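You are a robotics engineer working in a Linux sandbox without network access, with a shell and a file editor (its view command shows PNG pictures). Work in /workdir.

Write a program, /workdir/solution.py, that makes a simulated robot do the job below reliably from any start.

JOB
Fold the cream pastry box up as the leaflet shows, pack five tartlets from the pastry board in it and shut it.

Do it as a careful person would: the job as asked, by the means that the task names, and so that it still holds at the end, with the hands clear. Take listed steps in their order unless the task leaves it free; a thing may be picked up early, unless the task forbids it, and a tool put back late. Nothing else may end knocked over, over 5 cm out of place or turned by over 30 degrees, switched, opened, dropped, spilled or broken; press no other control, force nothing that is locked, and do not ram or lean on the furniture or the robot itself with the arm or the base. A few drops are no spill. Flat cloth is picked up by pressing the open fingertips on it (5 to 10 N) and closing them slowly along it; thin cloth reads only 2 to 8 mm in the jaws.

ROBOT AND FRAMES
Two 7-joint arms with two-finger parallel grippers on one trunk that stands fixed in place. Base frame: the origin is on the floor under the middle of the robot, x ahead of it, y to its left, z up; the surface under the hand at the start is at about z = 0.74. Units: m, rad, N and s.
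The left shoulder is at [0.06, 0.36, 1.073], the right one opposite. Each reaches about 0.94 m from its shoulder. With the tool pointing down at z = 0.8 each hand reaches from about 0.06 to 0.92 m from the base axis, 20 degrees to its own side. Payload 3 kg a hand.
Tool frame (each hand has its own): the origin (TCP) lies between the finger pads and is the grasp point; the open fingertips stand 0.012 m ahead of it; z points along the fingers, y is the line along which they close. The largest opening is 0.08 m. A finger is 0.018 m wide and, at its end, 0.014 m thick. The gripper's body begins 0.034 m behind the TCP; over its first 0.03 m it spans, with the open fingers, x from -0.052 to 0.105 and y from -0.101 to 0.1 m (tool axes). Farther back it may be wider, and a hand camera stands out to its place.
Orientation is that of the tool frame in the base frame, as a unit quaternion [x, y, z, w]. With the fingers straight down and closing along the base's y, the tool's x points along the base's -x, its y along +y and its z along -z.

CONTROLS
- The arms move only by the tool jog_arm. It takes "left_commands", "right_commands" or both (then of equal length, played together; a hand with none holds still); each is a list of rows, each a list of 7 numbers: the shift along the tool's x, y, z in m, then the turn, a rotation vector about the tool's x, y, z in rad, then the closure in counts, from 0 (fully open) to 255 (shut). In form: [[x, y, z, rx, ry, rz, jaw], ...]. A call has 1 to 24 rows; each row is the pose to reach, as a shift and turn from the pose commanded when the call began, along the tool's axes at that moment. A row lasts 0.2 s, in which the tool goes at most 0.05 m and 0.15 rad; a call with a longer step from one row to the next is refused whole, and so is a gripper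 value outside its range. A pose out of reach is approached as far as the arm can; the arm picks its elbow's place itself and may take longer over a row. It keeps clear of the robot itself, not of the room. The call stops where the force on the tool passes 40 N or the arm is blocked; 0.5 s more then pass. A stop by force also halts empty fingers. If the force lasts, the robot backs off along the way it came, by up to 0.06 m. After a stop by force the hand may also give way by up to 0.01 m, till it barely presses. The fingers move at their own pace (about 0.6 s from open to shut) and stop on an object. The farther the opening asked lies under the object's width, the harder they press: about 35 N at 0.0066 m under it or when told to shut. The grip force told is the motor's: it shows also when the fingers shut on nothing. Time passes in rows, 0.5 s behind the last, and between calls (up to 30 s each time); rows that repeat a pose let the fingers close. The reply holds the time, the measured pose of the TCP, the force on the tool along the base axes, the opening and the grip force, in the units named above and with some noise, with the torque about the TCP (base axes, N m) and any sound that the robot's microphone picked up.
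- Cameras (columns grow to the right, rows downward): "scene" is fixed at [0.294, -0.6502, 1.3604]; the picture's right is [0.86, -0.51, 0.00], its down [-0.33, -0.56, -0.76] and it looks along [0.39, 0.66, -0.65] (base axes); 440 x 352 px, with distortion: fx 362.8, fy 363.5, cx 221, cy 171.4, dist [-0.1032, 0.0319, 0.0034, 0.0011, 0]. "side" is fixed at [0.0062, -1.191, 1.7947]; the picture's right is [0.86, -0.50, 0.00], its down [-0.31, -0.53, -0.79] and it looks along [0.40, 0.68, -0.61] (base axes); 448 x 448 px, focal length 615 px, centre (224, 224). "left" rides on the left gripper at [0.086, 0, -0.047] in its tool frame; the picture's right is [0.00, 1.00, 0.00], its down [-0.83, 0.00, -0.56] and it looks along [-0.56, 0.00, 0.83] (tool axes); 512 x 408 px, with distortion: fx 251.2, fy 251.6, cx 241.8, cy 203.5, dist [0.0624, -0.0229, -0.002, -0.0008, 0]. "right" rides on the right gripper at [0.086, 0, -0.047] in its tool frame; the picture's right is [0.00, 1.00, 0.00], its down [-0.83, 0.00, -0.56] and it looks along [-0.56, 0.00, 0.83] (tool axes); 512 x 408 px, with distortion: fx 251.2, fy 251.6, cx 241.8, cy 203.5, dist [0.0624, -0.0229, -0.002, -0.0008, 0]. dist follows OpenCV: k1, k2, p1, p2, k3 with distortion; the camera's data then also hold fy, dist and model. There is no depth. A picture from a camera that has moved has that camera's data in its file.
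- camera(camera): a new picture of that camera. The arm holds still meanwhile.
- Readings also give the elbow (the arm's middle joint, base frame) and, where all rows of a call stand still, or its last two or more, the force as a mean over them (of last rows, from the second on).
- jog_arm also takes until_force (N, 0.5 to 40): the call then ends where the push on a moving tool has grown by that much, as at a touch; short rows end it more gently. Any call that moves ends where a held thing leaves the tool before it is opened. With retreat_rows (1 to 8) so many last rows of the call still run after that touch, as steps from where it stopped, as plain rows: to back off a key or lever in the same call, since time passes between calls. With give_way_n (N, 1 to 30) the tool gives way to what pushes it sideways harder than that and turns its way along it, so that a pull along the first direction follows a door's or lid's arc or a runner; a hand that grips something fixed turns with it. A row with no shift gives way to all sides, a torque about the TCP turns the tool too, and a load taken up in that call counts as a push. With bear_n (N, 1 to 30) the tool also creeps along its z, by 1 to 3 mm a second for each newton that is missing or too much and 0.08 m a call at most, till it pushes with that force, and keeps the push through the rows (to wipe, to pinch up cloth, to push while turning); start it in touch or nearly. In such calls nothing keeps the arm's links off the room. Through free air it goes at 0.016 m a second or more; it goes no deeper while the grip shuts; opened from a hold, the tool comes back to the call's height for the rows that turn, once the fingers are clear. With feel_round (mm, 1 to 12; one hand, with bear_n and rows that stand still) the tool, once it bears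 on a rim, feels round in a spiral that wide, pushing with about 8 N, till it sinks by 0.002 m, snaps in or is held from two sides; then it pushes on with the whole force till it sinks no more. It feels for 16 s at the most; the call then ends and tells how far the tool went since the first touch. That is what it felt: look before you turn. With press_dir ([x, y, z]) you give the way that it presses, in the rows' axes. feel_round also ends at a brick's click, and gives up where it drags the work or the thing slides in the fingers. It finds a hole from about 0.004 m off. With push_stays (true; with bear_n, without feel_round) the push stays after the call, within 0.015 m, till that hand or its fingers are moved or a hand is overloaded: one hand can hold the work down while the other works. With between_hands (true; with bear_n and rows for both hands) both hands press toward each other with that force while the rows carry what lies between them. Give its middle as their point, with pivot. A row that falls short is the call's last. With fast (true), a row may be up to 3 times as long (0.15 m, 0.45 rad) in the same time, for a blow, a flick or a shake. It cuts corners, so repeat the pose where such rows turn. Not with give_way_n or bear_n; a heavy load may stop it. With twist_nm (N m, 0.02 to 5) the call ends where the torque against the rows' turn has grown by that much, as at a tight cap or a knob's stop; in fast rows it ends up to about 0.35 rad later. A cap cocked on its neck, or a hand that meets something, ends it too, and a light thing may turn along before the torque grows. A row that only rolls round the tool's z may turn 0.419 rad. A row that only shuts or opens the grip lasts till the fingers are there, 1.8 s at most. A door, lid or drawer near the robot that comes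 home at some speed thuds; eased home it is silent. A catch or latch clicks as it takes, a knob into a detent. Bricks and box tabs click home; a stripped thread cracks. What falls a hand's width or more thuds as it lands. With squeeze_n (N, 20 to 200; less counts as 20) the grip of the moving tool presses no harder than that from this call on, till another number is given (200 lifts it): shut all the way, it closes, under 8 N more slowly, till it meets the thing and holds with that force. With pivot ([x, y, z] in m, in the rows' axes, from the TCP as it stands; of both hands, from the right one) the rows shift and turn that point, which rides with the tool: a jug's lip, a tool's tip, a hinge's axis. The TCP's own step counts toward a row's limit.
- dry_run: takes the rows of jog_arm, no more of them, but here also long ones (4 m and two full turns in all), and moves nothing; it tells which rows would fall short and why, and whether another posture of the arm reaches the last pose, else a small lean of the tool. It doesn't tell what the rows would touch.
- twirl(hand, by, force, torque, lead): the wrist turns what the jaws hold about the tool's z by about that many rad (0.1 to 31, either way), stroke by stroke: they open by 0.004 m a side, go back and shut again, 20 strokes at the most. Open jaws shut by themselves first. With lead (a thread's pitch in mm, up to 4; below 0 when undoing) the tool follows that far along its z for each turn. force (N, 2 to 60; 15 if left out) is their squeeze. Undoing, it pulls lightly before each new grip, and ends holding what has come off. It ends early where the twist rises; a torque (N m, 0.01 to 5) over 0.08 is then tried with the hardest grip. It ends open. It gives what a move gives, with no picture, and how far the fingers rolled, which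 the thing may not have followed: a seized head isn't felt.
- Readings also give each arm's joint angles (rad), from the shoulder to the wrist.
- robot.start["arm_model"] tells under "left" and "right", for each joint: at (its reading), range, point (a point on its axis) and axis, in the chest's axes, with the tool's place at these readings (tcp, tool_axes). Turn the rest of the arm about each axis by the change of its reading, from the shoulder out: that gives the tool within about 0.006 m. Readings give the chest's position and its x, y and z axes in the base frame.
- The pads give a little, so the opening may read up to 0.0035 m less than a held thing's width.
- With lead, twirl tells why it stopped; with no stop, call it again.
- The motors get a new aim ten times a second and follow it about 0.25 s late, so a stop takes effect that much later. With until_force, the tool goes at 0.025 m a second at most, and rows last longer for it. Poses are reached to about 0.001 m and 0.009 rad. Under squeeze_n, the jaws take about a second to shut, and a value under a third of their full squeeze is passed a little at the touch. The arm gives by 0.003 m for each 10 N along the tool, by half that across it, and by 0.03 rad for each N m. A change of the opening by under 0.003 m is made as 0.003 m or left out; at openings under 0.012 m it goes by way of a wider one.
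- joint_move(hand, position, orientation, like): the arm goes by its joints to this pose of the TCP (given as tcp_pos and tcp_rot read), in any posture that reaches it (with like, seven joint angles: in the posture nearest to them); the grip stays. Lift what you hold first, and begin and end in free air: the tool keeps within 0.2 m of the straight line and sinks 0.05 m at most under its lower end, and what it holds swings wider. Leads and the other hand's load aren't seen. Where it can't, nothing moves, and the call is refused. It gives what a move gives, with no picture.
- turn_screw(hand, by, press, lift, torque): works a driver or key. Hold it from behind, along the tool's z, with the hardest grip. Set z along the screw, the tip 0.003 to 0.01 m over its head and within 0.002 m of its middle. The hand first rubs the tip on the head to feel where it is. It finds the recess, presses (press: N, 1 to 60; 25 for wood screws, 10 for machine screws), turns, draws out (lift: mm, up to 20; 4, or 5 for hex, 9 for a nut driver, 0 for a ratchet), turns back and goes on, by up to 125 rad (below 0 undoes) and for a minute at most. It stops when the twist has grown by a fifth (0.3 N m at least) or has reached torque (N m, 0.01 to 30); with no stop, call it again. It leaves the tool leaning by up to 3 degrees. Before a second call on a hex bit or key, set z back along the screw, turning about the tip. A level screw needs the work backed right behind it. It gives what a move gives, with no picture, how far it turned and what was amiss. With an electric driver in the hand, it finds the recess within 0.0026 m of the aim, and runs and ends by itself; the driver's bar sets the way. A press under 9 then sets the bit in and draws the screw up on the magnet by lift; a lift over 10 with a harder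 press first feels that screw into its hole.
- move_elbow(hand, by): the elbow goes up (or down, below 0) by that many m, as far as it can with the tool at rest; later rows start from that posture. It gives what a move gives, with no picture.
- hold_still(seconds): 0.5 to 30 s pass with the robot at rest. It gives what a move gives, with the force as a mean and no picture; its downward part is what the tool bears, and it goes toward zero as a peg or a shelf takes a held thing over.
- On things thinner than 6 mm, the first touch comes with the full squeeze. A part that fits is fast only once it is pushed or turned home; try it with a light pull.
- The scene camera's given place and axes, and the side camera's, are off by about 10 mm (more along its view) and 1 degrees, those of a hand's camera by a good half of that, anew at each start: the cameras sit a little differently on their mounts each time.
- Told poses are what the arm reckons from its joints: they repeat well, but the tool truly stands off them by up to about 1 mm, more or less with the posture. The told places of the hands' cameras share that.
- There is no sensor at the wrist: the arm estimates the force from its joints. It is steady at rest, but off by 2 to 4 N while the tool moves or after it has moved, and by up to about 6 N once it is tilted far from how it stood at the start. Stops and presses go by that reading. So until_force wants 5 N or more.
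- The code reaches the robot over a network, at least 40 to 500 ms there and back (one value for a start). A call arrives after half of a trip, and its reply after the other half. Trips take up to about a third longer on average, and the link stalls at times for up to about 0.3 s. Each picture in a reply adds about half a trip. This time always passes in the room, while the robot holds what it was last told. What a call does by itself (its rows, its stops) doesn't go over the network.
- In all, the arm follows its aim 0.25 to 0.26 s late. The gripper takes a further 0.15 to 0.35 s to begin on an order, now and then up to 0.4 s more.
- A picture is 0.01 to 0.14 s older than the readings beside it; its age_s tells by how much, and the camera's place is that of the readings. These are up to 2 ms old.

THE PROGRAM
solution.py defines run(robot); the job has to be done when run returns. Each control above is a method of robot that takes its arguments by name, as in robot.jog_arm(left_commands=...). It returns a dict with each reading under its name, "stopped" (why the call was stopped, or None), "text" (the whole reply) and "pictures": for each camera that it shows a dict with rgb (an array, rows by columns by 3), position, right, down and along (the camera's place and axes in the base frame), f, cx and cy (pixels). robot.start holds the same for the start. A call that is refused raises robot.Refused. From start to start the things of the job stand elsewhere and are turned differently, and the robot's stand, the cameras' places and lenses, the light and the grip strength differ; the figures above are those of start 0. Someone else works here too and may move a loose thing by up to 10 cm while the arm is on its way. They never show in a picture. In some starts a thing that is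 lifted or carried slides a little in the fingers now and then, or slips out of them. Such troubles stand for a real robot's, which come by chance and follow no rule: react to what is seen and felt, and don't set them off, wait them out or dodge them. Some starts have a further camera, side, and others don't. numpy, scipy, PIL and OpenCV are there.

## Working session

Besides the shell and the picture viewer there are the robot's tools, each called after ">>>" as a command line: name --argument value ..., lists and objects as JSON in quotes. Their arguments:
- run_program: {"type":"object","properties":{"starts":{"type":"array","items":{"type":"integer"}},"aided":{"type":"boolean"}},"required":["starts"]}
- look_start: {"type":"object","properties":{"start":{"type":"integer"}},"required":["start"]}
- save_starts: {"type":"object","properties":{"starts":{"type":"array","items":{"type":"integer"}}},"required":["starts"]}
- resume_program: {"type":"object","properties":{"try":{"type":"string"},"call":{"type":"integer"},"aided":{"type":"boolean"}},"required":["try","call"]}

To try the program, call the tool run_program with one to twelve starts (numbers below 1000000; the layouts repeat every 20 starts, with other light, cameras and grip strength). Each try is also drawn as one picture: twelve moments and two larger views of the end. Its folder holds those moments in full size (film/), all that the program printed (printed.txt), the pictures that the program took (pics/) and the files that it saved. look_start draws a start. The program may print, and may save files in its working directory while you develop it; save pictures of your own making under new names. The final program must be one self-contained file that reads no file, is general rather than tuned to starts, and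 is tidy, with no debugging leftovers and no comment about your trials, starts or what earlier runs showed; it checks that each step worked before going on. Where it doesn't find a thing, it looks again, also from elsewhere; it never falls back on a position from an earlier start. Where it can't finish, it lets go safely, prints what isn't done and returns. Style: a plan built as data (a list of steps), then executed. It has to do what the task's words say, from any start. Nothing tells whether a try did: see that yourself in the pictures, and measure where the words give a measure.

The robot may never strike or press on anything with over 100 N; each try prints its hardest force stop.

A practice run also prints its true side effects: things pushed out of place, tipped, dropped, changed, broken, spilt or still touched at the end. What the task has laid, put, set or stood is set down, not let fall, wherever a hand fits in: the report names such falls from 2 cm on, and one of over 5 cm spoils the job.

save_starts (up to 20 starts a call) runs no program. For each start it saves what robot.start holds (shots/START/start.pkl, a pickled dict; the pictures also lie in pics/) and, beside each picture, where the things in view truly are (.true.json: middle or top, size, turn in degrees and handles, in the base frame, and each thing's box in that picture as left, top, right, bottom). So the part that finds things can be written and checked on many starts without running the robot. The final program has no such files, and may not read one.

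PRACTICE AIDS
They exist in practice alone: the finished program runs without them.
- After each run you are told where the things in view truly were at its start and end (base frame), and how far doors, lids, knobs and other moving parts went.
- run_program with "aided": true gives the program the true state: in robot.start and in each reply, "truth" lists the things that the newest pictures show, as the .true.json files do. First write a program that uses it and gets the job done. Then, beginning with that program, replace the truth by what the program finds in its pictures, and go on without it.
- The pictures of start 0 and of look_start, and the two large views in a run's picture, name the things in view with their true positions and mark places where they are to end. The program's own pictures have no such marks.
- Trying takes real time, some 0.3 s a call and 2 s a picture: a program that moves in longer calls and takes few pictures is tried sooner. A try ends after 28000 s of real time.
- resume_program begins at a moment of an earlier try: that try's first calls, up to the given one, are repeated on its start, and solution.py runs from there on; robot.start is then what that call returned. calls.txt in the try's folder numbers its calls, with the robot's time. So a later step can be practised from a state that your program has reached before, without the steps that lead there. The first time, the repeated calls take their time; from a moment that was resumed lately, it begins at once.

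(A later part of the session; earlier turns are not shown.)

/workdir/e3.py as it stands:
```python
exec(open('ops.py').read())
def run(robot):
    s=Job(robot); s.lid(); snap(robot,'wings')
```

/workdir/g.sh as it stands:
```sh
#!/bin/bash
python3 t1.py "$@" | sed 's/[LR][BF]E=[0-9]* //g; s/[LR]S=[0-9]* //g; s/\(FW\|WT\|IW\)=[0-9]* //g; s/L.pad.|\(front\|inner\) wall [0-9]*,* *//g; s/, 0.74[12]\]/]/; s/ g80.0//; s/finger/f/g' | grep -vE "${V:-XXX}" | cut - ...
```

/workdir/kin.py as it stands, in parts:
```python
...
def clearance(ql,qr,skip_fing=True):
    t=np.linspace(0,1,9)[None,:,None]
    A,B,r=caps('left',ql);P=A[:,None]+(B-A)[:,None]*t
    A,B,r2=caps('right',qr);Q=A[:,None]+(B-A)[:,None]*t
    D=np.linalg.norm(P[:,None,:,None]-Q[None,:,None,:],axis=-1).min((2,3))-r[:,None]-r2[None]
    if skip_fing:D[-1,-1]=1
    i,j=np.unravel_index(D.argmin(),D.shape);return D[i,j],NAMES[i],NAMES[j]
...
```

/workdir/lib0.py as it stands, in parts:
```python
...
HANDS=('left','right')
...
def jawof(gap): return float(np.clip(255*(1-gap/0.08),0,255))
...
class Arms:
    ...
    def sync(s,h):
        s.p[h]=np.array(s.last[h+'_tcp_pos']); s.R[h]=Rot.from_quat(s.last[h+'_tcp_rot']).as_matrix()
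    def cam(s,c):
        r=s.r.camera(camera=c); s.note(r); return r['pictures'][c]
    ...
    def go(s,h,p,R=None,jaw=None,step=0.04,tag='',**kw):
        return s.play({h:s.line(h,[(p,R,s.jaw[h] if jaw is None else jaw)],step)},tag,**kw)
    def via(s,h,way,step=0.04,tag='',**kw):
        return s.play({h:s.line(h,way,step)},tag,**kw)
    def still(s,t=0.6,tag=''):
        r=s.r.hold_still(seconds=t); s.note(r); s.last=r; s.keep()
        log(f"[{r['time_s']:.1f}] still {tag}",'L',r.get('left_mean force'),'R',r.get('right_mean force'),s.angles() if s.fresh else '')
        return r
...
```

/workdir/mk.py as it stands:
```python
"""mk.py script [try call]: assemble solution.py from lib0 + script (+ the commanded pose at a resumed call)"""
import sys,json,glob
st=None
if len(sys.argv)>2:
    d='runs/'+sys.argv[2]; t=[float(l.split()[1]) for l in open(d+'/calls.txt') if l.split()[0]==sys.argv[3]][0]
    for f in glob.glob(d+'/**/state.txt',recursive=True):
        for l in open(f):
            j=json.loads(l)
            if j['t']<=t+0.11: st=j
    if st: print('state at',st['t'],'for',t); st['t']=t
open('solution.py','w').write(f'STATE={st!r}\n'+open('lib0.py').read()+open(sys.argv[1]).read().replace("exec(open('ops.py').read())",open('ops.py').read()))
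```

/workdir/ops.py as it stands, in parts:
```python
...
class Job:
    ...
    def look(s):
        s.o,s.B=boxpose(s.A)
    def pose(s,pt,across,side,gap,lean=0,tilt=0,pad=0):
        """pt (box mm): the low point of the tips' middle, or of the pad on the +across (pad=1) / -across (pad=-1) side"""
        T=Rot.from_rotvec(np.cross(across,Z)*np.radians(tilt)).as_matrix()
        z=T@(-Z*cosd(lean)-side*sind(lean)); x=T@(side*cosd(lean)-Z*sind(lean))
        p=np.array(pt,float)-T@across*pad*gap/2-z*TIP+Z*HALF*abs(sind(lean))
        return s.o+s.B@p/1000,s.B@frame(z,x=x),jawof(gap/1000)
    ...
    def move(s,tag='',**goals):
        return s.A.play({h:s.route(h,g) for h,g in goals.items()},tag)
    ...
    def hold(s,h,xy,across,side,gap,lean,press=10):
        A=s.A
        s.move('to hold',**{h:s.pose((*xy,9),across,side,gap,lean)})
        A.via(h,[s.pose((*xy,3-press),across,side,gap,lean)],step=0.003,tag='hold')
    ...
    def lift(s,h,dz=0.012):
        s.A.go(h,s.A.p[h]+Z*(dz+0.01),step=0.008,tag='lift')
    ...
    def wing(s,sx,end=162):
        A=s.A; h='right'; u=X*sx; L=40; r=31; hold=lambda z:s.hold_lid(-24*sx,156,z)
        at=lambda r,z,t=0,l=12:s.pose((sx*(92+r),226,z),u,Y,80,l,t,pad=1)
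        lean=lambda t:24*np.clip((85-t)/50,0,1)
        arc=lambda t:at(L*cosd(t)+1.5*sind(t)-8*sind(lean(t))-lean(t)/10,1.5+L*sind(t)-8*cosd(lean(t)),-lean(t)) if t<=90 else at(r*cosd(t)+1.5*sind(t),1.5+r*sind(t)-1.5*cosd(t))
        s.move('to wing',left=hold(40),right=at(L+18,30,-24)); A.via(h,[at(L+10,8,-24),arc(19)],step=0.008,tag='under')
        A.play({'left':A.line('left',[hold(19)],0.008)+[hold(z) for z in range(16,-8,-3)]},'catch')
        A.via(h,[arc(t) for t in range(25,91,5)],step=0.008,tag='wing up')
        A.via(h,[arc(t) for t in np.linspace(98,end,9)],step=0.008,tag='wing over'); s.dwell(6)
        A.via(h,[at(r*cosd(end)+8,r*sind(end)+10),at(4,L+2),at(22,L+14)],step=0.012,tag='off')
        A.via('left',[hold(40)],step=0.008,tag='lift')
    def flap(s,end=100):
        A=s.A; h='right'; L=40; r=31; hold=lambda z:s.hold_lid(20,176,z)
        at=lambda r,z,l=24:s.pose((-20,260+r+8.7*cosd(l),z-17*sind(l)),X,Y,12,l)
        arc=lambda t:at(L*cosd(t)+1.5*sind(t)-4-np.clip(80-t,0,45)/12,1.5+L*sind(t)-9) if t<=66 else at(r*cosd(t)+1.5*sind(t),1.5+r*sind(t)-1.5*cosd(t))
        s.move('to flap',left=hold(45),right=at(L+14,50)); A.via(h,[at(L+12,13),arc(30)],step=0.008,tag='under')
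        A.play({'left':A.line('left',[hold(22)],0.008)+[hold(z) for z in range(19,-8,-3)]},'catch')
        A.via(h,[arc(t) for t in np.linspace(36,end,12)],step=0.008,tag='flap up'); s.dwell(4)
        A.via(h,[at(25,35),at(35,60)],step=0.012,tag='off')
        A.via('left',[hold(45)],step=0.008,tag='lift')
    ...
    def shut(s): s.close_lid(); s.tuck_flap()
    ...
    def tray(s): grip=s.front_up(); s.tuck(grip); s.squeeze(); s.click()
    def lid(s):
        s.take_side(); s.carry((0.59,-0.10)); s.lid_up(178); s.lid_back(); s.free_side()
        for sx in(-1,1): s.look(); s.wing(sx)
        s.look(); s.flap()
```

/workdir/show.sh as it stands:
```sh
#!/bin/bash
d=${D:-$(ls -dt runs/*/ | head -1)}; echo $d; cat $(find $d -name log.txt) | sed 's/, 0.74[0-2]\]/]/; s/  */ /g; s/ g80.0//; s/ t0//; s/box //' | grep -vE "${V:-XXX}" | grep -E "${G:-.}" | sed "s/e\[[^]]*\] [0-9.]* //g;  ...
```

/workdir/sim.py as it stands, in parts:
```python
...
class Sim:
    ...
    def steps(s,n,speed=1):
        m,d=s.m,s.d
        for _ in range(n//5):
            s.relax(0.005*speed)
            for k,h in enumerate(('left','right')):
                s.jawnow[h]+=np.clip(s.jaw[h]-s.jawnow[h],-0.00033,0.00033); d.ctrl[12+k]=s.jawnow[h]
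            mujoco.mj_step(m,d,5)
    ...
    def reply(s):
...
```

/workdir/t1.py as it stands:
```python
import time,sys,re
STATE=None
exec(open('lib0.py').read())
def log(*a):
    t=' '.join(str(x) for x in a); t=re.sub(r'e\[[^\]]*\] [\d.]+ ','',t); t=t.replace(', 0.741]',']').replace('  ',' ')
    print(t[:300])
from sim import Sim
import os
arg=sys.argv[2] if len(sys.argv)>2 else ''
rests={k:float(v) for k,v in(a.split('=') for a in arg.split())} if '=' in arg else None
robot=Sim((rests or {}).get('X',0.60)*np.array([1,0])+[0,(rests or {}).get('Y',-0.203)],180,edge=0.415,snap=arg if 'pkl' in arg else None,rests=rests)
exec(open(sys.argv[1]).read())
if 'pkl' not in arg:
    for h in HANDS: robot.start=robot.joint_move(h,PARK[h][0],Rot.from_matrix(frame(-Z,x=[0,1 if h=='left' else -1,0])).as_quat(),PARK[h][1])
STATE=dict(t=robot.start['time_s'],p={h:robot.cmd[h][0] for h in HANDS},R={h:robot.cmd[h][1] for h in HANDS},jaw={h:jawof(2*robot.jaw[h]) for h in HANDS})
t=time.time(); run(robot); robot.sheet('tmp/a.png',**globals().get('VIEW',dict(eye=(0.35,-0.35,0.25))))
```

View /workdir/runs/046_start0/film.png

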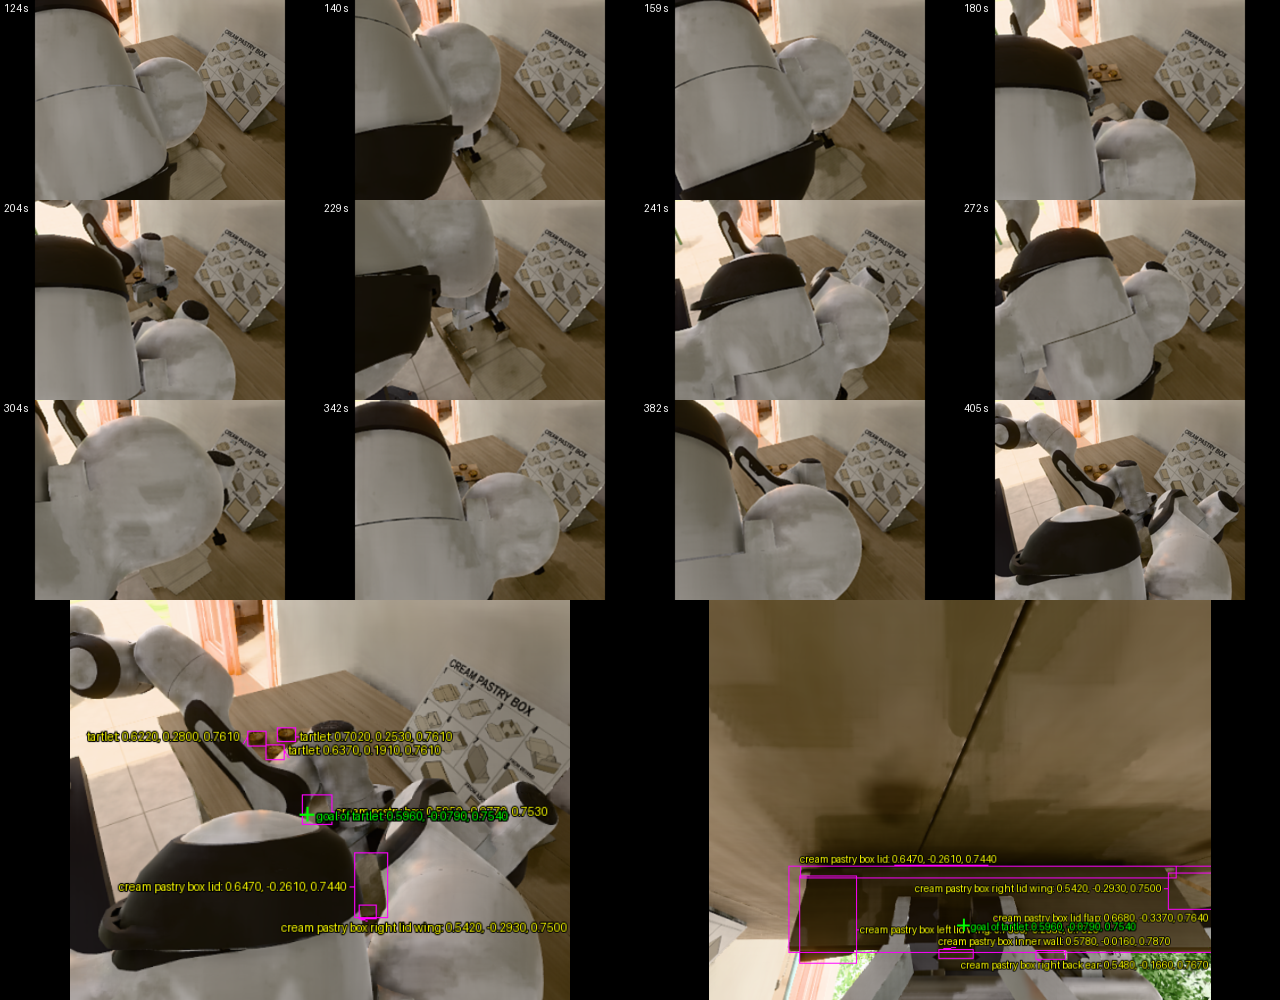

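```bash
cd /workdir
cat > x.py <<'E'
import os,re,mujoco
print(mujoco.__version__)
def fresh(snap,mu=1,**rests):
    global STATE
    r=Sim(snap=snap,mu=mu,edge=0.415,fast=True)
    for n,v in rests.items():
        i=r.names.index(n.replace('_',' ')); r.rest[i]=np.radians(v)
    r.steps(1500); r.start=r.reply()
    STATE=dict(t=r.start['time_s'],p={h:r.cmd[h][0] for h in HANDS},R={h:r.cmd[h][1] for h in HANDS},jaw={h:jawof(2*r.jaw[h]) for h in HANDS})
    return r,Job(r)
def an(r,*ns): return [round(float(np.degrees(r.d.joint(n).qpos[0]))) for n in ns or('back wall','lid','lid flap')]
r,s=fresh('tmp/tray.pkl')
real=mujoco.mj_step; F=np.zeros(6); ev=[]
def step(m,d,n):
    for k in range(n):
        real(m,d)
        if d.ncon and d.contact.dist.min()<-0.0007:
            i=d.contact.dist.argmin(); mujoco.mj_contactForce(m,d,i,F); ev.append((round(d.time,3),[m.geom(g).name for g in d.contact.geom[i]],round(d.contact.dist[i]*1000,2),round(F[0],1)))
mujoco.mj_step=step
s.lid()
print(len(ev)); 
for e in ev[:30]: print(e)
E
time python3 tk.py x.py
```

```text
3.10.0
7
(174.372, ['right padb0', 'left lid wing.0'], np.float64(-0.84), np.float64(4.7))
(174.373, ['right padb0', 'left lid wing.0'], np.float64(-0.92), np.float64(4.6))
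(174.374, ['right padb0', 'left lid wing.0'], np.float64(-0.94), np.float64(4.4))
(174.375, ['right padb0', 'left lid wing.0'], np.float64(-0.93), np.float64(4.4))
(174.376, ['right padb0', 'left lid wing.0'], np.float64(-0.89), np.float64(4.3))
(174.377, ['right padb0', 'left lid wing.0'], np.float64(-0.83), np.float64(4.2))
(174.378, ['right padb0', 'left lid wing.0'], np.float64(-0.77), np.float64(4.2))
real	0m10.502s
user	0m10.537s
sys	0m0.080s
```

```bash
cd /workdir && for f in runs/*/log.txt; do grep -B2 -H "passed its limit\|blocked" $f | sed 's/| box.*stopped/STOP/; s/| box.*//; s/the force on the tool passed its limit at//; s/(the readings.*//' | cut -c1-220; done | sed 's/runs\///; s/_start[0-9]*\/log.txt//' | tail -70
```

```text
010-[83.0] still  L [-1.46, -0.71, 2.26] R [-0.05, 1.01, 2.19] box [0.672, -0.06, 0.742] 171.0 t0 RS=69
010-[87.0]  r: e[-0.3 -0.4 -0.3] 0.2 F[-1.3  1.4  0.2] g0.0  
010:[90.6] hold l: e[-4.7 -3.2  7.9] 1.0 F[-1.3  1.2  5. ] g0.3  STOP in row 14 (left hand):  40 N 
--
010-[119.1] free r: e[ 0.3 -0.4 -0.4] 0.0 F[-0.2  1.5  2.1] g0.0  
010-[121.9] still  L [-1.23, 2.6, 1.14] R [-0.25, 1.55, 2.03] box [0.79, -0.083, 0.742] 174.0 t0 RFE=-18 RS=76
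010:[127.2] push170 r: e[-8.   8.3 14.2] 4.4 F[-4.  -0.4  3.5] g0.0  STOP in row 23 (right hand):  40 N 
011-[67.0]  l: e[ -5.7  -0.9 -14.3] 0.9 F[-1.7 -0.4  2. ] g0.0  
011:[69.3] hold l: e[-0.6 -2.1 11. ] 0.3 F[ 0.4 -0.7  1.4] g1.2  STOP in row 8 (left hand):  40 N 
012-[10.7]  r: e[ 0.  -0.2  0.2] 0.2 F[1.2 0.6 2.2] g80.0  
012-[12.8] press r: e[ 1.1 -0.  10.1] 0.6 F[-5.5 -2.7 25.5] g79.5  
012:[13.9] squeeze 66.0 r: e[-1.1  1.  10.4] 0.8 F[-0.2  0.7  1.4] g77.7  STOP in row 3 (right hand):  40 N 
--
012-[22.9]  r: e[-0.   0.5  0. ] 0.1 F[-0.2  1.5  0.9] g80.0  
012-[24.9] press r: e[ 0.6  0.2 10.2] 0.6 F[-6.7 -4.4 26.2] g79.5  
012:[25.9] squeeze 66.0 r: e[-4.2  0.5 10.7] 0.9 F[0.  1.2 1.8] g76.6  STOP in row 2 (right hand):  40 N 
--
012-[31.6] tilt 30 g57.0 th54 r: e[3.6 1.1 7.4] 1.2 F[-0.5 -1.5 24.2] g55.1  
012-grip 0.0
012:[32.7] release r: e[19.4  0.7 -1.5] 19.5 F[1.4 1.5 4. ] g73.7  STOP in row 2 (right hand):  52 N 
--
012-[34.5]  r: e[-2.2 -0.1 -3. ] 1.5 F[0.9 0.3 0.3] g80.0  
012-[36.5] press r: e[-0.8 -0.3 10.2] 0.5 F[-8.4 -3.9 29.7] g78.9  
012:[37.5] squeeze 66.0 r: e[-2.3  0.2 10.4] 1.0 F[-0.1  1.   0.8] g65.8  STOP in row 2 (right hand):  40 N 
012-grip 0.3
012:[38.6] tilt 7 g65.4 th14 r: e[-0.8  1.5  4.7] 7.6 F[-0.3  2.3  1.3] g65.8  STOP in row 3 (right hand):  40 N 
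015-1 (0, -2.5, 9, 0, 3) in e [-4.2 -0.   0.5] F [-11.5, -1.7, 7.5] shift 3.9 a 0.0 | up e [-3.1  0.3 -1.7] [-7.2, -1.5, -1.0] a 7.0 7.0 175.0
015--1 (0, -2.5, 9, 0, 3) in e [ 3.9 -3.8  1.3] F [12.1, -4.9, 1.3] shift -3.9 a 0.6 | up e [ 3.2 -2.5 -0.2] [9.9, -2.5, 0.4] a 8.4 8.6 174.0
015:[47.5]  r: e[135.9 -18.   19.2] 3.2 F[ 0.3  1.1 -0.3] g80.0  STOP in row 4 (left hand):  48 N 
015:[50.7]  r: e[ 50.1 -10.7  15.4] 5.1 F[0.5 0.5 0.1] g80.0  STOP in row 13 (right hand):  42 N 
018-[21.7] to swing r: e[ 0.6  1.5 -0.3] 0.3 F[0.8 0.9 1. ] g80.0  
018-[23.9] in r: e[-0.6  1.3  0.8] 0.7 F[-3.5 -0.4  8.6] g80.0  
018:[24.9] swing r: e[-14.5   7.4   0.7] 3.7 F[0.6 1.3 0.4] g80.0  STOP in row 2 (right hand):  40 N 
024-[46.5] arc25 r: e[-0.4  0.2  0.7] 0.5 F[0.9 1.7 1.3] g80.0  
024-[47.7] release r: e[-0.3  0.4  0.2] 0.5 F[0.9 0.9 0.5] g80.0  
024:[50.3] in r: e[-4.5  0.9  3.4] 0.8 F[0.1 0.6 1.2] g80.0  STOP in row 9 (right hand):  40 N 
025-[41.8] lift r: e[-0.3  0.5  0.7] 0.4 F[0.2 1.  1. ] g80.0  
025-place [ 0.00219079 -0.00114668] -0.8365227481857005
025:[44.4] to hold l: e[ 1.7 -7.5 30.3] 2.8 F[-1.5  1.7  3. ] g80.0  STOP in row 9 (left hand):  48 N 
025:[47.1] hold l: e[ 2.4 -6.6 43.9] 4.2 F[-2.8  1.1  6.4] g80.0  STOP in row 11 (left hand):  40 N 
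025-[48.1] brace l: e[ 2.1  2.  -0.7] 0.4 F[2.  1.2 2.7] g80.0  
025:[49.1] to edge r: e[107.5  14.3  16. ] 7.8 F[-1.5  1.1 -5.4] g80.0  STOP in row 3 (left hand):  60 N 
025-[54.6] in r: e[ 1.3 -1.9  2. ] 0.8 F[1.5 0.1 1.7] g80.0  
025:[59.2] in r: e[-4.  -1.4  7.3] 0.9 F[1.  2.7 0.8] g80.0  STOP in row 20 (right hand):  40 N 
025:[60.8] in+ r: e[-6.6 -1.3  7.2] 0.9 F[0.7 2.2 1.7] g80.0  STOP in row 5 (right hand):  40 N 
025:[62.6] in+ r: e[-4.9 -0.7  7.1] 0.9 F[1.2 1.  1.9] g80.0  STOP in row 5 (right hand):  40 N 
025:[64.7] in+ r: e[-4.6  0.   7.1] 0.9 F[-0.4  0.6  1.7] g80.0  STOP in row 5 (right hand):  40 N 
031-[195.7] to hold r: e[-0.1 -0.1  0.9] 0.4 F[-0.6 -0.1  0.9] g80.0  
031-[197.5] hold r: e[ 0.6 -0.6  8.7] 0.5 F[-6.3 -3.  22.4] g80.0  
031:[198.7] brace r: e[ 1.9 -3.7  8.9] 0.8 F[ 0.1 -0.6  4. ] g80.0  STOP in row 2 (right hand):  40 N 
032-[195.7] to hold r: e[-0.1 -0.1  0.9] 0.4 F[-0.6 -0.1  0.9] g80.0  
032-[197.3] hold r: e[ 0.5 -0.6  6.8] 0.4 F[-4.8 -2.5 16.8] g80.0  
032:[198.4] brace r: e[ 1.2 -3.5  6.9] 0.6 F[ 0.9 -0.5  2.9] g80.0  STOP in row 1 (right hand):  40 N 
036-[283.3] over l: e[2.7 4.7 6.5] 0.7 F[-4.9 18.8 15.6] g48.1  
036-[284.9] tuck(-40, 42, -86) l: e[ 4.4  3.  14.8] 1.9 F[-5.4 19.6 29.6] g43.2  
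036:[285.9] tuck(-42, 32, -80) l: e[ 6.1  4.3 27.1] 2.2 F[0.3 3.6 3.5] g52.2  STOP in row 2 (left hand):  44 N 
046-[399.8] under r: e[ 0.3  1.1 -0.6] 0.5 F[0.1 0.4 0.8] g11.9  
046-[402.8] catch l: e[ 0.5 -0.9  9.4] 0.3 F[-4.1  3.7 15.2] g80.0  
046:[405.3] flap up r: e[  4.  -13.6  -1.1] 0.3 F[0.8 1.9 0.4] g11.9  STOP in row 10 (left hand):  40 N 
```

```bash
cd /workdir && cat > x.py <<'E'
import os,re,mujoco
def fresh(snap,mu=1,**rests):
    global STATE
    r=Sim(snap=snap,mu=mu,edge=0.415,fast=True)
    for n,v in rests.items():
        i=r.names.index(n.replace('_',' ')); r.rest[i]=np.radians(v)
    r.steps(1500); r.start=r.reply()
    STATE=dict(t=r.start['time_s'],p={h:r.cmd[h][0] for h in HANDS},R={h:r.cmd[h][1] for h in HANDS},jaw={h:jawof(2*r.jaw[h]) for h in HANDS})
    return r,Job(r)
def an(r,*ns): return [round(float(np.degrees(r.d.joint(n).qpos[0]))) for n in ns or('back wall','lid','lid flap')]
real=mujoco.mj_step; ev=[]
def step(m,d,n):
    for k in range(n):
        real(m,d); ev.append([np.linalg.norm(d.qfrc_constraint[m.joint(h).dofadr[0]:][:3]) for h in HANDS])
mujoco.mj_step=step
def log(*a):
    e=np.array(ev); ev.clear()
    if len(e): print(str(a[0])[:22],'max',e.max(0).round(),'p50',np.median(e,0).round(),'max10',np.array([np.convolve(c,np.ones(10)/10).max() for c in e.T]).round())
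r,s=fresh('tmp/tray.pkl')
s.lid()
E
time python3 tk.py x.py
```

```text
state restored max [0. 0.] p50 [0. 0.] max10 [0. 0.]
[133.7]  l: e[ 0. -0.  max [0. 0.] p50 [0. 0.] max10 [0. 0.]
[136.0] take l: e[ 0.  max [4. 0.] p50 [0. 0.] max10 [1. 0.]
[136.7] up l: e[ 0.  - max [1. 0.] p50 [0. 0.] max10 [1. 0.]
[138.6] carry l: e[-0. max [1. 0.] p50 [0. 0.] max10 [1. 0.]
[140.1] tip l: e[ 0.   max [0. 0.] p50 [0. 0.] max10 [0. 0.]
[142.2] under r: e[0.  max [0. 0.] p50 [0. 0.] max10 [0. 0.]
[144.9] catch l: e[0.  max [10.  1.] p50 [0. 1.] max10 [10.  1.]
[149.0] lid up r: e[ 0 max [10.  5.] p50 [9. 1.] max10 [10.  3.]
[151.3] lid up r: e[ 0 max [9. 1.] p50 [9. 1.] max10 [9. 1.]
[153.2] lid over r: e[ max [8. 3.] p50 [8. 2.] max10 [8. 2.]
[153.8] still  max [8. 2.] p50 [8. 1.] max10 [8. 2.]
[158.1] round r: e[ 0. max [8. 2.] p50 [7. 0.] max10 [8. 2.]
[161.4] lid back r: e[ max [7. 1.] p50 [7. 1.] max10 [7. 1.]
[162.0] still  max [7. 1.] p50 [6. 0.] max10 [7. 1.]
[163.5] off r: e[ 0. - max [6. 0.] p50 [6. 0.] max10 [6. 0.]
[167.0] let go l: e[ 0 max [6. 0.] p50 [0. 0.] max10 [6. 0.]
[169.5] to wing l: e[- max [0. 0.] p50 [0. 0.] max10 [0. 0.]
[171.2] under r: e[-0. max [0. 0.] p50 [0. 0.] max10 [0. 0.]
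[173.9] catch l: e[-0. max [24.  8.] p50 [3. 1.] max10 [22.  6.]
[177.2] wing up r: e[  max [21.  5.] p50 [20.  4.] max10 [20.  5.]
[179.5] wing over r: e max [20.  6.] p50 [20.  6.] max10 [20.  6.]
[180.1] still  max [20.  5.] p50 [20.  5.] max10 [20.  5.]
[181.8] off r: e[-0.   max [20.  6.] p50 [20.  0.] max10 [20.  6.]
[183.5] lift l: e[-0.  max [18.  0.] p50 [0. 0.] max10 [18.  0.]
[185.8] to wing l: e[- max [0. 0.] p50 [0. 0.] max10 [0. 0.]
[187.5] under r: e[-0. max [0. 0.] p50 [0. 0.] max10 [0. 0.]
[190.2] catch l: e[ 0. max [24.  9.] p50 [3. 1.] max10 [21.  6.]
[193.5] wing up r: e[- max [21.  6.] p50 [20.  4.] max10 [20.  5.]
[195.8] wing over r: e max [20.  6.] p50 [20.  6.] max10 [20.  6.]
[196.4] still  max [20.  5.] p50 [20.  5.] max10 [20.  5.]
[198.1] off r: e[-0. - max [20.  6.] p50 [20.  0.] max10 [20.  6.]
[199.8] lift l: e[-0.  max [18.  0.] p50 [0. 0.] max10 [18.  0.]
[201.9] to flap l: e[  max [0. 0.] p50 [0. 0.] max10 [0. 0.]
[204.2] under r: e[ 0. max [0. 0.] p50 [0. 0.] max10 [0. 0.]
[207.1] catch l: e[ 0. max [22. 10.] p50 [6. 2.] max10 [22.  8.]
[210.0] flap up r: e[  max [22.  9.] p50 [21.  6.] max10 [22.  9.]
[210.6] still  max [20.  9.] p50 [20.  9.] max10 [20.  9.]
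[212.3] off r: e[ 0.   max [24.  8.] p50 [20.  0.] max10 [22.  8.]
[214.2] lift l: e[ 0.  max [18.  0.] p50 [0. 0.] max10 [18.  0.]
real	0m11.506s
user	0m11.657s
sys	0m0.040s
```

```bash
cd /workdir && cat > e7.py <<'E'
exec(open('ops.py').read())
def run(robot):
    s=Job(robot); A=s.A; res={}
    def tryplay(f):
        try: f(); return 0
        except SystemExit:
            for h in HANDS: A.go(h,A.p[h]+Z*0.02)
            A.still(0.5)
            for h in HANDS: A.sync(h)
            return 1
    for rep in range(2):
      for lean in (22,8):
        for press in (4,6,9):
          for mode in ('self','other'):
            s.look()
            n=tryplay(lambda:s.hold('left',(0,20),X,-Y,80,lean,press)); F=A.last['left_ft_force']
            if mode=='self':
                p=A.p['left'].copy()
                n+=10*tryplay(lambda:A.via('left',[(p+np.array(d)/1000,) for d in((10,0,0),(-10,0,0),(0,10,0),(0,-10,0),(0,0,0))],step=0.003,tag='wiggle'))
            else:
                sx=1 if (rep+press)%2 else -1; u=X*sx
                at=lambda r,z:s.pose((sx*r,215,z),u,Y,80,15,-2.5,pad=1)
                n+=100*tryplay(lambda:(s.move('to swing',right=at(141,10)),A.via('right',[at(140,4),at(139,1.3),at(132,1.3),at(120,1.3),at(140,1.3),at(140,30)],step=0.002,tag='push')))
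            log('RES',lean,press,mode,n,F)
            s.lift('left')
E
python3 mk.py e7.py 018_start0 17
```

```text
state at 34.8 for 34.8
```

>>> resume_program --try "018_start0" --call 17 --aided true

```text
start 0: the program ran to its end; ended at 366 s after 138 calls; force stops 1, the hardest at 40 N; side effects: none; picture: runs/047_start0/film.png
truly, at the start (base frame, m): cream pastry box middle [0.665, -0.058, 0.741], turned 169.0 degrees; tartlet middle [0.637, 0.191, 0.761], turned -83.0 degrees; cream pastry box inside top [0.665, -0.059, 0.743], turned 169.0 degrees; tartlet middle [0.717, 0.164, 0.761], turned -58.0 degrees; tartlet middle [0.557, 0.217, 0.761], turned -108.0 degrees; tartlet middle [0.702, 0.253, 0.761], turned -8.0 degrees; tartlet middle [0.622, 0.28, 0.761], turned -33.0 degrees; cream pastry box back wall middle [0.646, -0.154, 0.741], turned to -0.0 degrees (shut 90.0, open 0.0); cream pastry box right back ear middle [0.528, -0.131, 0.741], turned to 0.0 degrees (shut 90.0, open 0.0); cream pastry box right lid wing middle [0.52, -0.228, 0.741], turned to 0.0 degrees (shut 90.0, open 0.0); cream pastry box lid middle [0.629, -0.246, 0.741], turned to 0.0 degrees (shut 90.0, open 0.0); cream pastry box right side middle [0.546, -0.035, 0.741], turned to 0.0 degrees (shut 90.0, open 0.0); cream pastry box lid flap middle [0.612, -0.333, 0.741], turned to 0.0 degrees (shut 90.0, open 0.0); cream pastry box left back ear middle [0.765, -0.176, 0.741], turned to 0.0 degrees (shut 90.0, open 0.0); cream pastry box left lid wing middle [0.736, -0.269, 0.741], turned to 0.0 degrees (shut 90.0, open 0.0); cream pastry box left side middle [0.783, -0.081, 0.741], turned to 0.0 degrees (shut 90.0, open 0.0)
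truly, at the end (base frame, m): cream pastry box middle [0.619, -0.219, 0.741], turned -166.0 degrees; tartlet middle [0.637, 0.191, 0.761], turned -83.0 degrees; cream pastry box inside top [0.619, -0.221, 0.743], turned -166.0 degrees; tartlet middle [0.717, 0.164, 0.761], turned -58.0 degrees; tartlet middle [0.557, 0.217, 0.761], turned -108.0 degrees; tartlet middle [0.702, 0.253, 0.761], turned -8.0 degrees; tartlet middle [0.622, 0.28, 0.761], turned -33.0 degrees; cream pastry box left lid wing middle [0.773, -0.38, 0.742], turned to 0.1 degrees (shut 90.0, open 0.0); cream pastry box back wall middle [0.643, -0.314, 0.741], turned to 0.0 degrees (shut 90.0, open 0.0); cream pastry box lid middle [0.666, -0.404, 0.741], turned to -0.0 degrees (shut 90.0, open 0.0); cream pastry box front wall middle [0.594, -0.124, 0.742], turned to 0.0 degrees (shut 90.0, open 0.0); cream pastry box left side middle [0.736, -0.189, 0.742], turned to 0.0 degrees (shut 90.0, open 0.0); cream pastry box left back ear middle [0.76, -0.284, 0.742], turned to 0.0 degrees (shut 90.0, open 0.0); cream pastry box right side middle [0.502, -0.249, 0.742], turned to 0.0 degrees (shut 90.0, open 0.0); cream pastry box lid flap middle [0.688, -0.49, 0.742], turned to 0.0 degrees (shut 90.0, open 0.0); cream pastry box wall top middle [0.588, -0.097, 0.742], turned to -0.0 degrees (shut 90.0, open 0.0)
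truly, parts that move: cream pastry box back wall turns from 90 (shut) to 0 (open) degrees: -0 at the start, -0 to -0 on the way, 0 at the end; cream pastry box right back ear turns from 90 (shut) to 0 (open) degrees: 0 at the start, 0 to 0 on the way, 0 at the end; cream pastry box right lid wing turns from 90 (shut) to 0 (open) degrees: 0 at the start, 0 to 0.1 on the way, 0 at the end; cream pastry box lid turns from 90 (shut) to 0 (open) degrees: 0 at the start, 0 to 0 on the way, -0 at the end; cream pastry box right side turns from 90 (shut) to 0 (open) degrees: 0 at the start, 0 to 0 on the way, 0 at the end; cream pastry box lid flap turns from 90 (shut) to 0 (open) degrees: 0 at the start, 0 to 0 on the way, 0 at the end; cream pastry box left back ear turns from 90 (shut) to 0 (open) degrees: 0 at the start, 0 to 0 on the way, 0 at the end; cream pastry box left lid wing turns from 90 (shut) to 0 (open) degrees: 0 at the start, 0 to 0.1 on the way, 0.1 at the end
```

```bash
cd /workdir && G="RES|stopped" W=220 ./show.sh
```

```text
runs/047_start0/
RES 22 4 self 0 [-3.2, 3.2, 9.5]
RES 22 4 other 0 [-1.3, 1.1, 6.4]
RES 22 6 self 0 [-2.2, 2.7, 11.0]
RES 22 6 other 0 [-3.7, 4.6, 10.6]
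RES 22 9 self 0 [-3.4, 4.1, 15.9]
RES 22 9 other 0 [-4.2, 4.7, 15.7]
RES 8 4 self 0 [-2.8, 3.1, 7.2]
RES 8 4 other 0 [-1.4, 2.3, 5.4]
RES 8 6 self 0 [-1.2, 2.2, 7.9]
RES 8 6 other 0 [-0.3, 2.9, 8.9]
RES 8 9 self 0 [-4.6, 2.9, 17.4]
RES 8 9 other 0 [-3.7, 6.1, 16.0]
RES 22 4 self 0 [-3.3, 2.7, 7.4]
RES 22 4 other 0 [-3.7, 0.9, 6.8]
RES 22 6 self 0 [-4.5, 3.5, 10.4]
RES 22 6 other 0 [-3.7, 1.1, 10.4]
RES 22 9 self 0 [-4.3, 4.0, 15.8]
RES 22 9 other 0 [-4.2, 3.4, 14.5]
RES 8 4 self 10 [0.9, -1.8, 5.4]
RES 8 4 other 0 [-1.7, 0.6, 5.8]
RES 8 6 self 10 [-3.1, -0.7, 9.4]
RES 8 6 other 0 [-2.6, 1.8, 10.3]
RES 8 9 self 10 [-3.4, 3.6, 15.1]
RES 8 9 other 0 [-4.0, 4.5, 14.8]
```

```bash
cd /workdir && G="wiggle" W=330 H="[A-Za-z]*" ./show.sh; grep -c . runs/047_start0/log.txt; grep -n -B3 -A3 -i "stop\|short\|reach" runs/047_start0/log.txt | cut -c1-400 | head -40
```

```text
runs/047_start0/
[44.3] wiggle l: F[-1. 0.3 6.3] | [0.605, -0.214] 180.0 
[45.5] wiggle l: F[-2.6 -2.5 6.3] | [0.604, -0.209] 180.0 
[71.5] wiggle l: F[1.2 0.1 8.9] | [0.607, -0.217] 180.0 
[72.7] wiggle l: F[-0.7 -1.8 10.2] | [0.606, -0.212] 180.0 
[98.8] wiggle l: F[-0.8 5.5 14.1] | [0.61, -0.219] -180.0 
[100.0] wiggle l: F[-0.6 -4. 15.6] | [0.608, -0.215] -179.0 
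[127.0] wiggle l: F[1. 0.5 6.3] | [0.608, -0.219] -177.0 
[128.3] wiggle l: F[-0.3 -4. 6.3] | [0.608, -0.214] -178.0 
[155.7] wiggle l: F[ 2.2 -1.8 9.2] | [0.61, -0.221] -177.0 
[156.9] wiggle l: F[ 0.3 -2.6 7.7] | [0.609, -0.215] -177.0 
[183.6] wiggle l: F[ 2.9 -1.9 11.6] | [0.612, -0.223] -177.0 
[184.8] wiggle l: F[-0.1 -5.2 13. ] | [0.61, -0.218] -177.0 
[212.7] wiggle l: F[ 1.3 -0.2 8. ] | [0.611, -0.224] -174.0 
[213.9] wiggle l: F[-0.8 -2.8 7.4] | [0.61, -0.219] -174.0 
[239.8] wiggle l: F[ 0.9 -1.3 9.7] | [0.614, -0.225] -172.0 
[241.0] wiggle l: F[ 1. -3.5 9.1] | [0.612, -0.219] -172.0 
[267.2] wiggle l: F[-1. 1.4 11.4] | [0.616, -0.226] -169.0 
[268.4] wiggle l: F[-0.7 -4. 13.6] | [0.614, -0.222] -169.0 
[292.1] wiggle l: F[-1.6 -1.7 6. ] | [0.617, -0.22] -169.0 left hand out of reach, approached as far as the arm can: row 3 (row 3: the arm is stretched
[318.6] wiggle l: F[-5.6 -1.1 10.1] | [0.618, -0.22] -166.0 left hand out of reach, approached as far as the arm can: row 2 (row 2: the arm is stretched
[344.0] wiggle l: F[-6. 2.1 15.5] | [0.619, -0.219] -164.0 left hand out of reach, approached as far as the arm can: row 2 (row 2: the arm is stretched
163
118-[287.2] lift l: e[ 1.5  0.4 -0.1] 0.3 F[-1.8  1.7 -1. ] g80.0  | box [0.614, -0.22, 0.742] -169.0 t0 
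119-[289.4] to hold l: e[ 0.5  1.  -0.2] 0.3 F[0.2 1.6 0.3] g80.0  | box [0.614, -0.22, 0.742] -169.0 t0 
120-[290.9] hold l: e[1.4 0.2 4. ] 0.2 F[ 0.9 -1.8  5.4] g79.8  | box [0.614, -0.22, 0.741] -169.0 t0 
121:[292.1] wiggle l: e[5.2 8.9 4. ] 0.2 F[-1.6 -1.7  6. ] g80.0  | box [0.617, -0.22, 0.741] -169.0 t0  left hand out of reach, approached as far as the arm can: row 3 (row 3: the arm is stretched
122-[293.1]  l: e[-0.2  1.2 -3.2] 0.3 F[ 0.1 -1.1  0.8] g80.0  | box [0.617, -0.22, 0.742] -169.0 t0 
123-[294.7]  r: e[-0.4 -0.   1.9] 0.3 F[-0.2  0.8  0.3] g80.0  | box [0.617, -0.22, 0.742] -169.0 t0 
124-[295.8] still  L [0.02, -1.86, -0.36] R [-0.27, 0.66, 0.34] box [0.617, -0.22, 0.742] -169.0 t0 
--
133-[314.0] lift l: e[ 0.   0.  -0.5] 0.1 F[-1.5  2.   0.8] g80.0  | box [0.618, -0.219, 0.742] -166.0 t0 
134-[315.9] to hold l: e[-0.6 -0.3 -0.7] 0.2 F[-1.8  1.   1. ] g80.0  | box [0.618, -0.219, 0.742] -166.0 t0 
135-[317.5] hold l: e[ 0.8 -0.8  5.9] 0.2 F[-3.1 -0.7  9.4] g80.0  | box [0.618, -0.22, 0.741] -166.0 t0 
136:[318.6] wiggle l: e[0.8 6.8 5.9] 0.3 F[-5.6 -1.1 10.1] g80.0  | box [0.618, -0.22, 0.741] -166.0 t0  left hand out of reach, approached as far as the arm can: row 2 (row 2: the arm is stretched
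137-[319.6]  l: e[-0.1  2.7 -5.8] 0.3 F[-0.4  1.3  0.1] g80.0  | box [0.618, -0.22, 0.742] -166.0 t0 
138-[320.5]  r: e[-0.2 -0.5 -0.4] 0.4 F[0.9 0.5 1.6] g80.0  | box [0.618, -0.22, 0.742] -166.0 t0 
139-[321.6] still  L [-0.51, -0.79, 1.78] R [0.88, 0.7, 1.42] box [0.618, -0.22, 0.742] -166.0 t0 
--
148-[339.1] lift l: e[ 0.3  0.  -0.1] 0.2 F[ 0.2 -0.4 -0.2] g80.0  | box [0.619, -0.218, 0.742] -164.0 t0 
149-[341.1] to hold l: e[-0.1 -0.6 -0.1] 0.1 F[-1.4 -1.2  0.7] g80.0  | box [0.619, -0.218, 0.742] -164.0 t0 
150-[342.9] hold l: e[ 1.1 -1.7  8.7] 0.4 F[-3.4  3.6 15.1] g80.0  | box [0.619, -0.219, 0.741] -164.0 t0 
151:[344.0] wiggle l: e[1.2 5.8 8.7] 0.4 F[-6.   2.1 15.5] g80.0  | box [0.619, -0.219, 0.741] -164.0 t0  left hand out of reach, approached as far as the arm can: row 2 (row 2: the arm is stretched
152-[344.8]  l: e[-0.2  3.3 -8.3] 0.3 F[ 0.5  0.8 -0.8] g80.0  | box [0.619, -0.218, 0.742] -164.0 t0 
153-[345.6]  r: e[-0.2  0.  -0.1] 0.2 F[-0.1  0.7 -1. ] g80.0  | box [0.619, -0.218, 0.742] -164.0 t0 
154-[346.8] still  L [0.14, -0.67, -0.04] R [-0.06, 0.74, -0.64] box [0.619, -0.218, 0.742] -164.0 t0 
```

```bash
cd /workdir && cat clr.py; python3 - <<'E'
import json,kin,numpy as np
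for run,t0 in(('045',345),('046',0)):
    for l in open(f'runs/{run}_start0/state.txt'):
        j=json.loads(l)
        if t0<j['t']<410:
            c=kin.clearance(j['q']['left'],j['q']['right']); print(run,j['t'],round(c[0]*1000),c[1:],np.round(j['q']['left'],2),np.round(j['q']['right'],2))
E
ls runs/046_start0/film runs/046_start0/pics
```

```text
"""clr.py: arm-arm clearance and postures from the newest run's joint readings"""
import glob,json,sys,numpy as np,kin,os
d=sys.argv[1] if len(sys.argv)>1 else max(glob.glob('runs/*/'),key=os.path.getmtime)
for l in open(glob.glob(d+'/**/state.txt',recursive=True)[0]):
    j=json.loads(l); c=kin.clearance(j['q']['left'],j['q']['right'])
    if c[0]<float(os.environ.get('C',0.02)): print(j['t'],f'{c[0]*1000:.0f}',c[1:],*[np.round(j['q'][h],2) for h in('left','right')])
045 347.6 367 ('block', 'block') [-0.77  0.6   1.13  2.52 -0.14  0.2  -1.18] [-1.07  0.66  1.08  2.23 -0.89  0.77 -0.94]
045 350.2 62 ('hand', 'hand') [ 0.49  1.12  0.5   1.28 -0.28  0.56 -0.69] [-0.62  1.18  0.92  1.32 -0.61  1.41 -1.22]
045 352.1 48 ('hand', 'block') [ 0.49  1.12  0.5   1.28 -0.28  0.56 -0.69] [-0.67  1.16  0.9   1.45 -0.62  1.32 -1.2 ]
045 354.9 50 ('hand', 'block') [ 0.51  1.2   0.49  1.22 -0.28  0.54 -0.7 ] [-0.67  1.17  0.9   1.45 -0.62  1.32 -1.2 ]
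045 358.3 28 ('block', 'hand') [ 0.51  1.2   0.49  1.22 -0.28  0.54 -0.71] [-0.94  0.95  0.94  2.01 -0.88  0.7  -1.05]
045 360.8 16 ('block', 'block') [ 0.51  1.2   0.49  1.22 -0.28  0.54 -0.71] [-0.95  0.93  0.9   2.1  -0.93  0.61 -1.02]
045 367.4 16 ('block', 'block') [ 0.51  1.2   0.49  1.22 -0.28  0.54 -0.71] [-0.95  0.93  0.9   2.1  -0.93  0.61 -1.02]
045 369.2 37 ('block', 'hand') [ 0.51  1.2   0.49  1.22 -0.28  0.54 -0.71] [-0.92  0.96  0.98  1.95 -0.84  0.76 -1.08]
045 371.1 28 ('block', 'hand') [ 0.49  1.11  0.5   1.28 -0.27  0.56 -0.69] [-0.92  0.96  0.98  1.95 -0.84  0.76 -1.08]
045 374.2 62 ('hand', 'hand') [ 0.51  1.25  0.5   1.   -0.25  0.72 -0.78] [-1.27  0.69  0.95  2.54 -2.27  0.21  0.13]
045 376.0 49 ('hand', 'block') [ 0.51  1.25  0.5   1.   -0.25  0.72 -0.78] [-1.18  0.79  0.88  2.45 -2.26  0.24  0.09]
045 378.9 50 ('hand', 'block') [ 0.54  1.34  0.49  0.91 -0.25  0.7  -0.8 ] [-1.18  0.79  0.88  2.45 -2.27  0.25  0.09]
045 382.3 28 ('block', 'hand') [ 0.54  1.34  0.49  0.9  -0.25  0.7  -0.8 ] [-1.09  0.74  0.94  2.4  -0.89  0.48 -0.99]
045 384.8 16 ('block', 'block') [ 0.54  1.34  0.49  0.9  -0.25  0.7  -0.8 ] [-0.99  0.82  0.87  2.27 -0.91  0.5  -1.  ]
045 391.4 17 ('block', 'block') [ 0.54  1.34  0.49  0.9  -0.25  0.7  -0.8 ] [-0.99  0.82  0.87  2.27 -0.91  0.5  -1.  ]
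045 393.2 39 ('block', 'hand') [ 0.54  1.34  0.49  0.91 -0.25  0.7  -0.8 ] [-1.18  0.66  1.02  2.48 -0.85  0.46 -1.01]
045 395.1 29 ('block', 'hand') [ 0.51  1.24  0.5   1.   -0.25  0.72 -0.78] [-1.18  0.66  1.02  2.48 -0.85  0.46 -1.01]
045 397.3 94 ('block', 'block') [ 0.54  1.16  0.49  1.15 -0.26  0.63 -0.7 ] [-1.27  1.    1.03  2.08 -0.68  0.73 -1.42]
045 399.7 75 ('block', 'block') [ 0.54  1.16  0.49  1.15 -0.26  0.63 -0.7 ] [-1.17  1.05  0.95  2.08 -0.73  0.64 -1.38]
045 402.7 68 ('block', 'block') [ 0.56  1.26  0.47  1.07 -0.26  0.61 -0.72] [-1.17  1.05  0.95  2.08 -0.73  0.64 -1.38]
045 406.4 32 ('block', 'block') [ 0.56  1.26  0.47  1.07 -0.26  0.61 -0.72] [-1.13  1.    0.98  2.12 -0.72  0.61 -1.3 ]
045 409.0 3 ('block', 'block') [ 0.56  1.26  0.47  1.07 -0.26  0.61 -0.72] [-1.04  1.03  0.94  2.11 -0.76  0.56 -1.23]
046 397.4 93 ('block', 'block') [ 0.56  1.21  0.41  1.03 -0.25  0.63 -0.5 ] [-1.    1.19  1.05  1.67 -0.7   1.01 -1.61]
046 399.8 76 ('block', 'block') [ 0.56  1.21  0.41  1.03 -0.25  0.63 -0.5 ] [-0.96  1.24  1.01  1.69 -0.74  0.94 -1.57]
046 402.8 68 ('block', 'block') [ 0.58  1.31  0.4   0.94 -0.25  0.61 -0.52] [-0.96  1.24  1.01  1.69 -0.74  0.94 -1.57]
046 405.3 54 ('block', 'block') [ 0.58  1.31  0.4   0.95 -0.25  0.61 -0.52] [-0.97  1.2   1.03  1.74 -0.73  0.93 -1.54]
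runs/046_start0/film:
00_124s.png
01_140s.png
02_159s.png
03_180s.png
04_204s.png
05_229s.png
06_241s.png
07_272s.png
08_304s.png
09_342s.png
10_382s.png
11_405s.pngls: cannot access 'runs/046_start0/pics': No such file or directory
```

```bash
cd /workdir && sed -i 's/\[hold(z) for z in range(16,-8,-3)\]/[hold(z) for z in range(16,-3,-3)]/; s/\[hold(z) for z in range(19,-8,-3)\]/[hold(z) for z in range(19,-3,-3)]/' ops.py && cat > e6.py <<'E'
exec(open('ops.py').read())
def run(robot):
    s=Job(robot); A=s.A
    for sx in(-1,1): s.look(); s.wing(sx)
    s.look(); s.flap(); s.shut(); A.cam('side'); A.cam('scene')
E
./g.sh e3.py tmp/tray.pkl | tail -22 | cut -c1-200; python3 mk.py e6.py 045_start0 144
```

```text
[169.7] under r: F[0. 0. 0.] | box [0.59, -0.099] -179.9 t0 BW=8 lid=6 {}
[172.2] catch l: F[-0.2 -2. 14.6] | box [0.59, -0.1, 0.75] -179.8 t6 BW=6 LLW=20 lid=2 {L.pada|lid 8, L.padb|lid 8, R.padb|left lid wing 3}
[175.5] wing up r: F[ 3.5 -1. -2.6] g80.3 | box [0.59, -0.1, 0.75] 179.9 t6 BW=6 LLW=86 lid=1 {L.pada|lid 8, L.padb|lid 7, R.padb|left lid wing 4}
[177.8] wing over r: F[ 1.6 -0.4 4.8] g80.2 | box [0.59, -0.1, 0.752] 179.7 t7 BW=6 LLW=156 lid=1 {L.pada|lid 7, L.padb|lid 6, R.padb|left lid wing 5}
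[178.4] still L [-1.3, -0.3, 12.2] R [1.8, -0.3, 4.7] box [0.59, -0.1, 0.752] 179.7 t7 BW=6 LLW=156 lid=1 WT=85
[180.1] off r: F[-0. -0. -0.] | box [0.59, -0.1, 0.752] 179.7 t7 BW=6 LLW=92 lid=1 {L.pada|lid 6, L.padb|lid 6, R.padb|left lid wing 4}
[181.8] lift l: F[-0. 0. -0.] | box [0.59, -0.099] 179.8 t0 BW=8 LLW=92 lid=6 {L.pada|lid 2, L.padb|lid 2}
[184.1] to wing l: F[ 0. -0. -0.] r: F[ 0. -0. 0.] g80.0 | box [0.59, -0.099] 179.8 t0 BW=8 LLW=92 lid=6 CLEAR 6 block block {}
[185.8] under r: F[-0. 0. 0.] | box [0.59, -0.099] 179.8 t0 BW=8 LLW=92 lid=6 {}
[188.3] catch l: F[ 0.2 -2. 14.6] | box [0.59, -0.099, 0.75] 179.7 t6 BW=6 LLW=92 lid=2 RLW=20 {L.pada|lid 8, L.padb|lid 8, R.pada|right lid wing 3}
[191.6] wing up r: F[-3.5 -1. -2.6] g80.3 | box [0.59, -0.099, 0.75] 180.0 t6 BW=6 LLW=92 lid=1 RLW=86 {L.pada|lid 7, L.padb|lid 8, R.pada|right lid wing 4}
[193.9] wing over r: F[-1.5 -0.4 4.8] g80.1 | box [0.59, -0.099, 0.752] -179.9 t7 BW=6 LLW=92 lid=1 RLW=156 {L.pada|lid 6, L.padb|lid 7, R.pada|right lid wing 5}
[194.5] still L [1.3, -0.2, 12.2] R [-1.7, -0.3, 4.8] box [0.59, -0.099, 0.752] -179.9 t7 BW=6 LLW=92 lid=1 RLW=156 WT=85
[196.2] off r: F[ 0. -0. -0.] | box [0.59, -0.099, 0.752] -179.9 t7 BW=6 LLW=92 lid=1 RLW=92 {L.pada|lid 6, L.padb|lid 6, R.pada|right lid wing 4}
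[197.9] lift l: F[ 0. 0. -0.] | box [0.59, -0.098] -179.9 t0 BW=8 LLW=92 lid=6 RLW=92 {L.pada|lid 2, L.padb|lid 2}
[200.0] to flap l: F[-0. -0. 0.] r: F[-0. 0. 0.] g12.0 | box [0.59, -0.098] -179.9 t0 BW=8 LLW=92 lid=6 RLW=92 {}
[202.3] under r: F[ 0. -0. 0.] g12.0 | box [0.59, -0.098] -179.9 t0 BW=8 LLW=92 lid=6 RLW=92 {}
[205.0] catch l: F[ 0. -1.7 19.2] | box [0.59, -0.099, 0.75] -179.9 t6 BW=6 LLW=92 lid=4 LF=26 RLW=92 {L.pada|lid 11, L.padb|lid 10, R.fa|lid flap 2, R.fb|lid flap 2}
[207.9] flap up r: F[ 1.2 -8.7 -4. ] g12.0 | box [0.589, -0.097, 0.75] -179.5 t6 BW=6 LLW=92 lid=3 LF=85 RLW=92 {L.pada|lid 10, L.padb|lid 10, R.fa|lid flap 4, R.fb|lid flap 2, R.pada|lid flap 8, R.pa
[208.5] still L [0.1, 3.0, 17.5] R [1.1, -8.6, -4.0] box [0.589, -0.097, 0.75] -179.5 t6 BW=6 LLW=92 lid=3 LF=85 RLW=92 WT=85
[210.2] off r: F[-0. 0. -0.] g12.0 | box [0.589, -0.097, 0.752] -179.5 t8 BW=6 LLW=92 lid=1 LF=45 RLW=92 {L.pada|lid 9, L.padb|lid 9, R.pada|lid flap 6, R.padb|lid flap 1, R.fa|lid flap 3}
[211.9] lift l: F[ 0. 0. -0.] | box [0.589, -0.096] -179.5 t0 BW=8 LLW=92 lid=6 LF=45 RLW=92 {L.pada|lid 1, L.padb|lid 1}
state at 347.6 for 347.6
```

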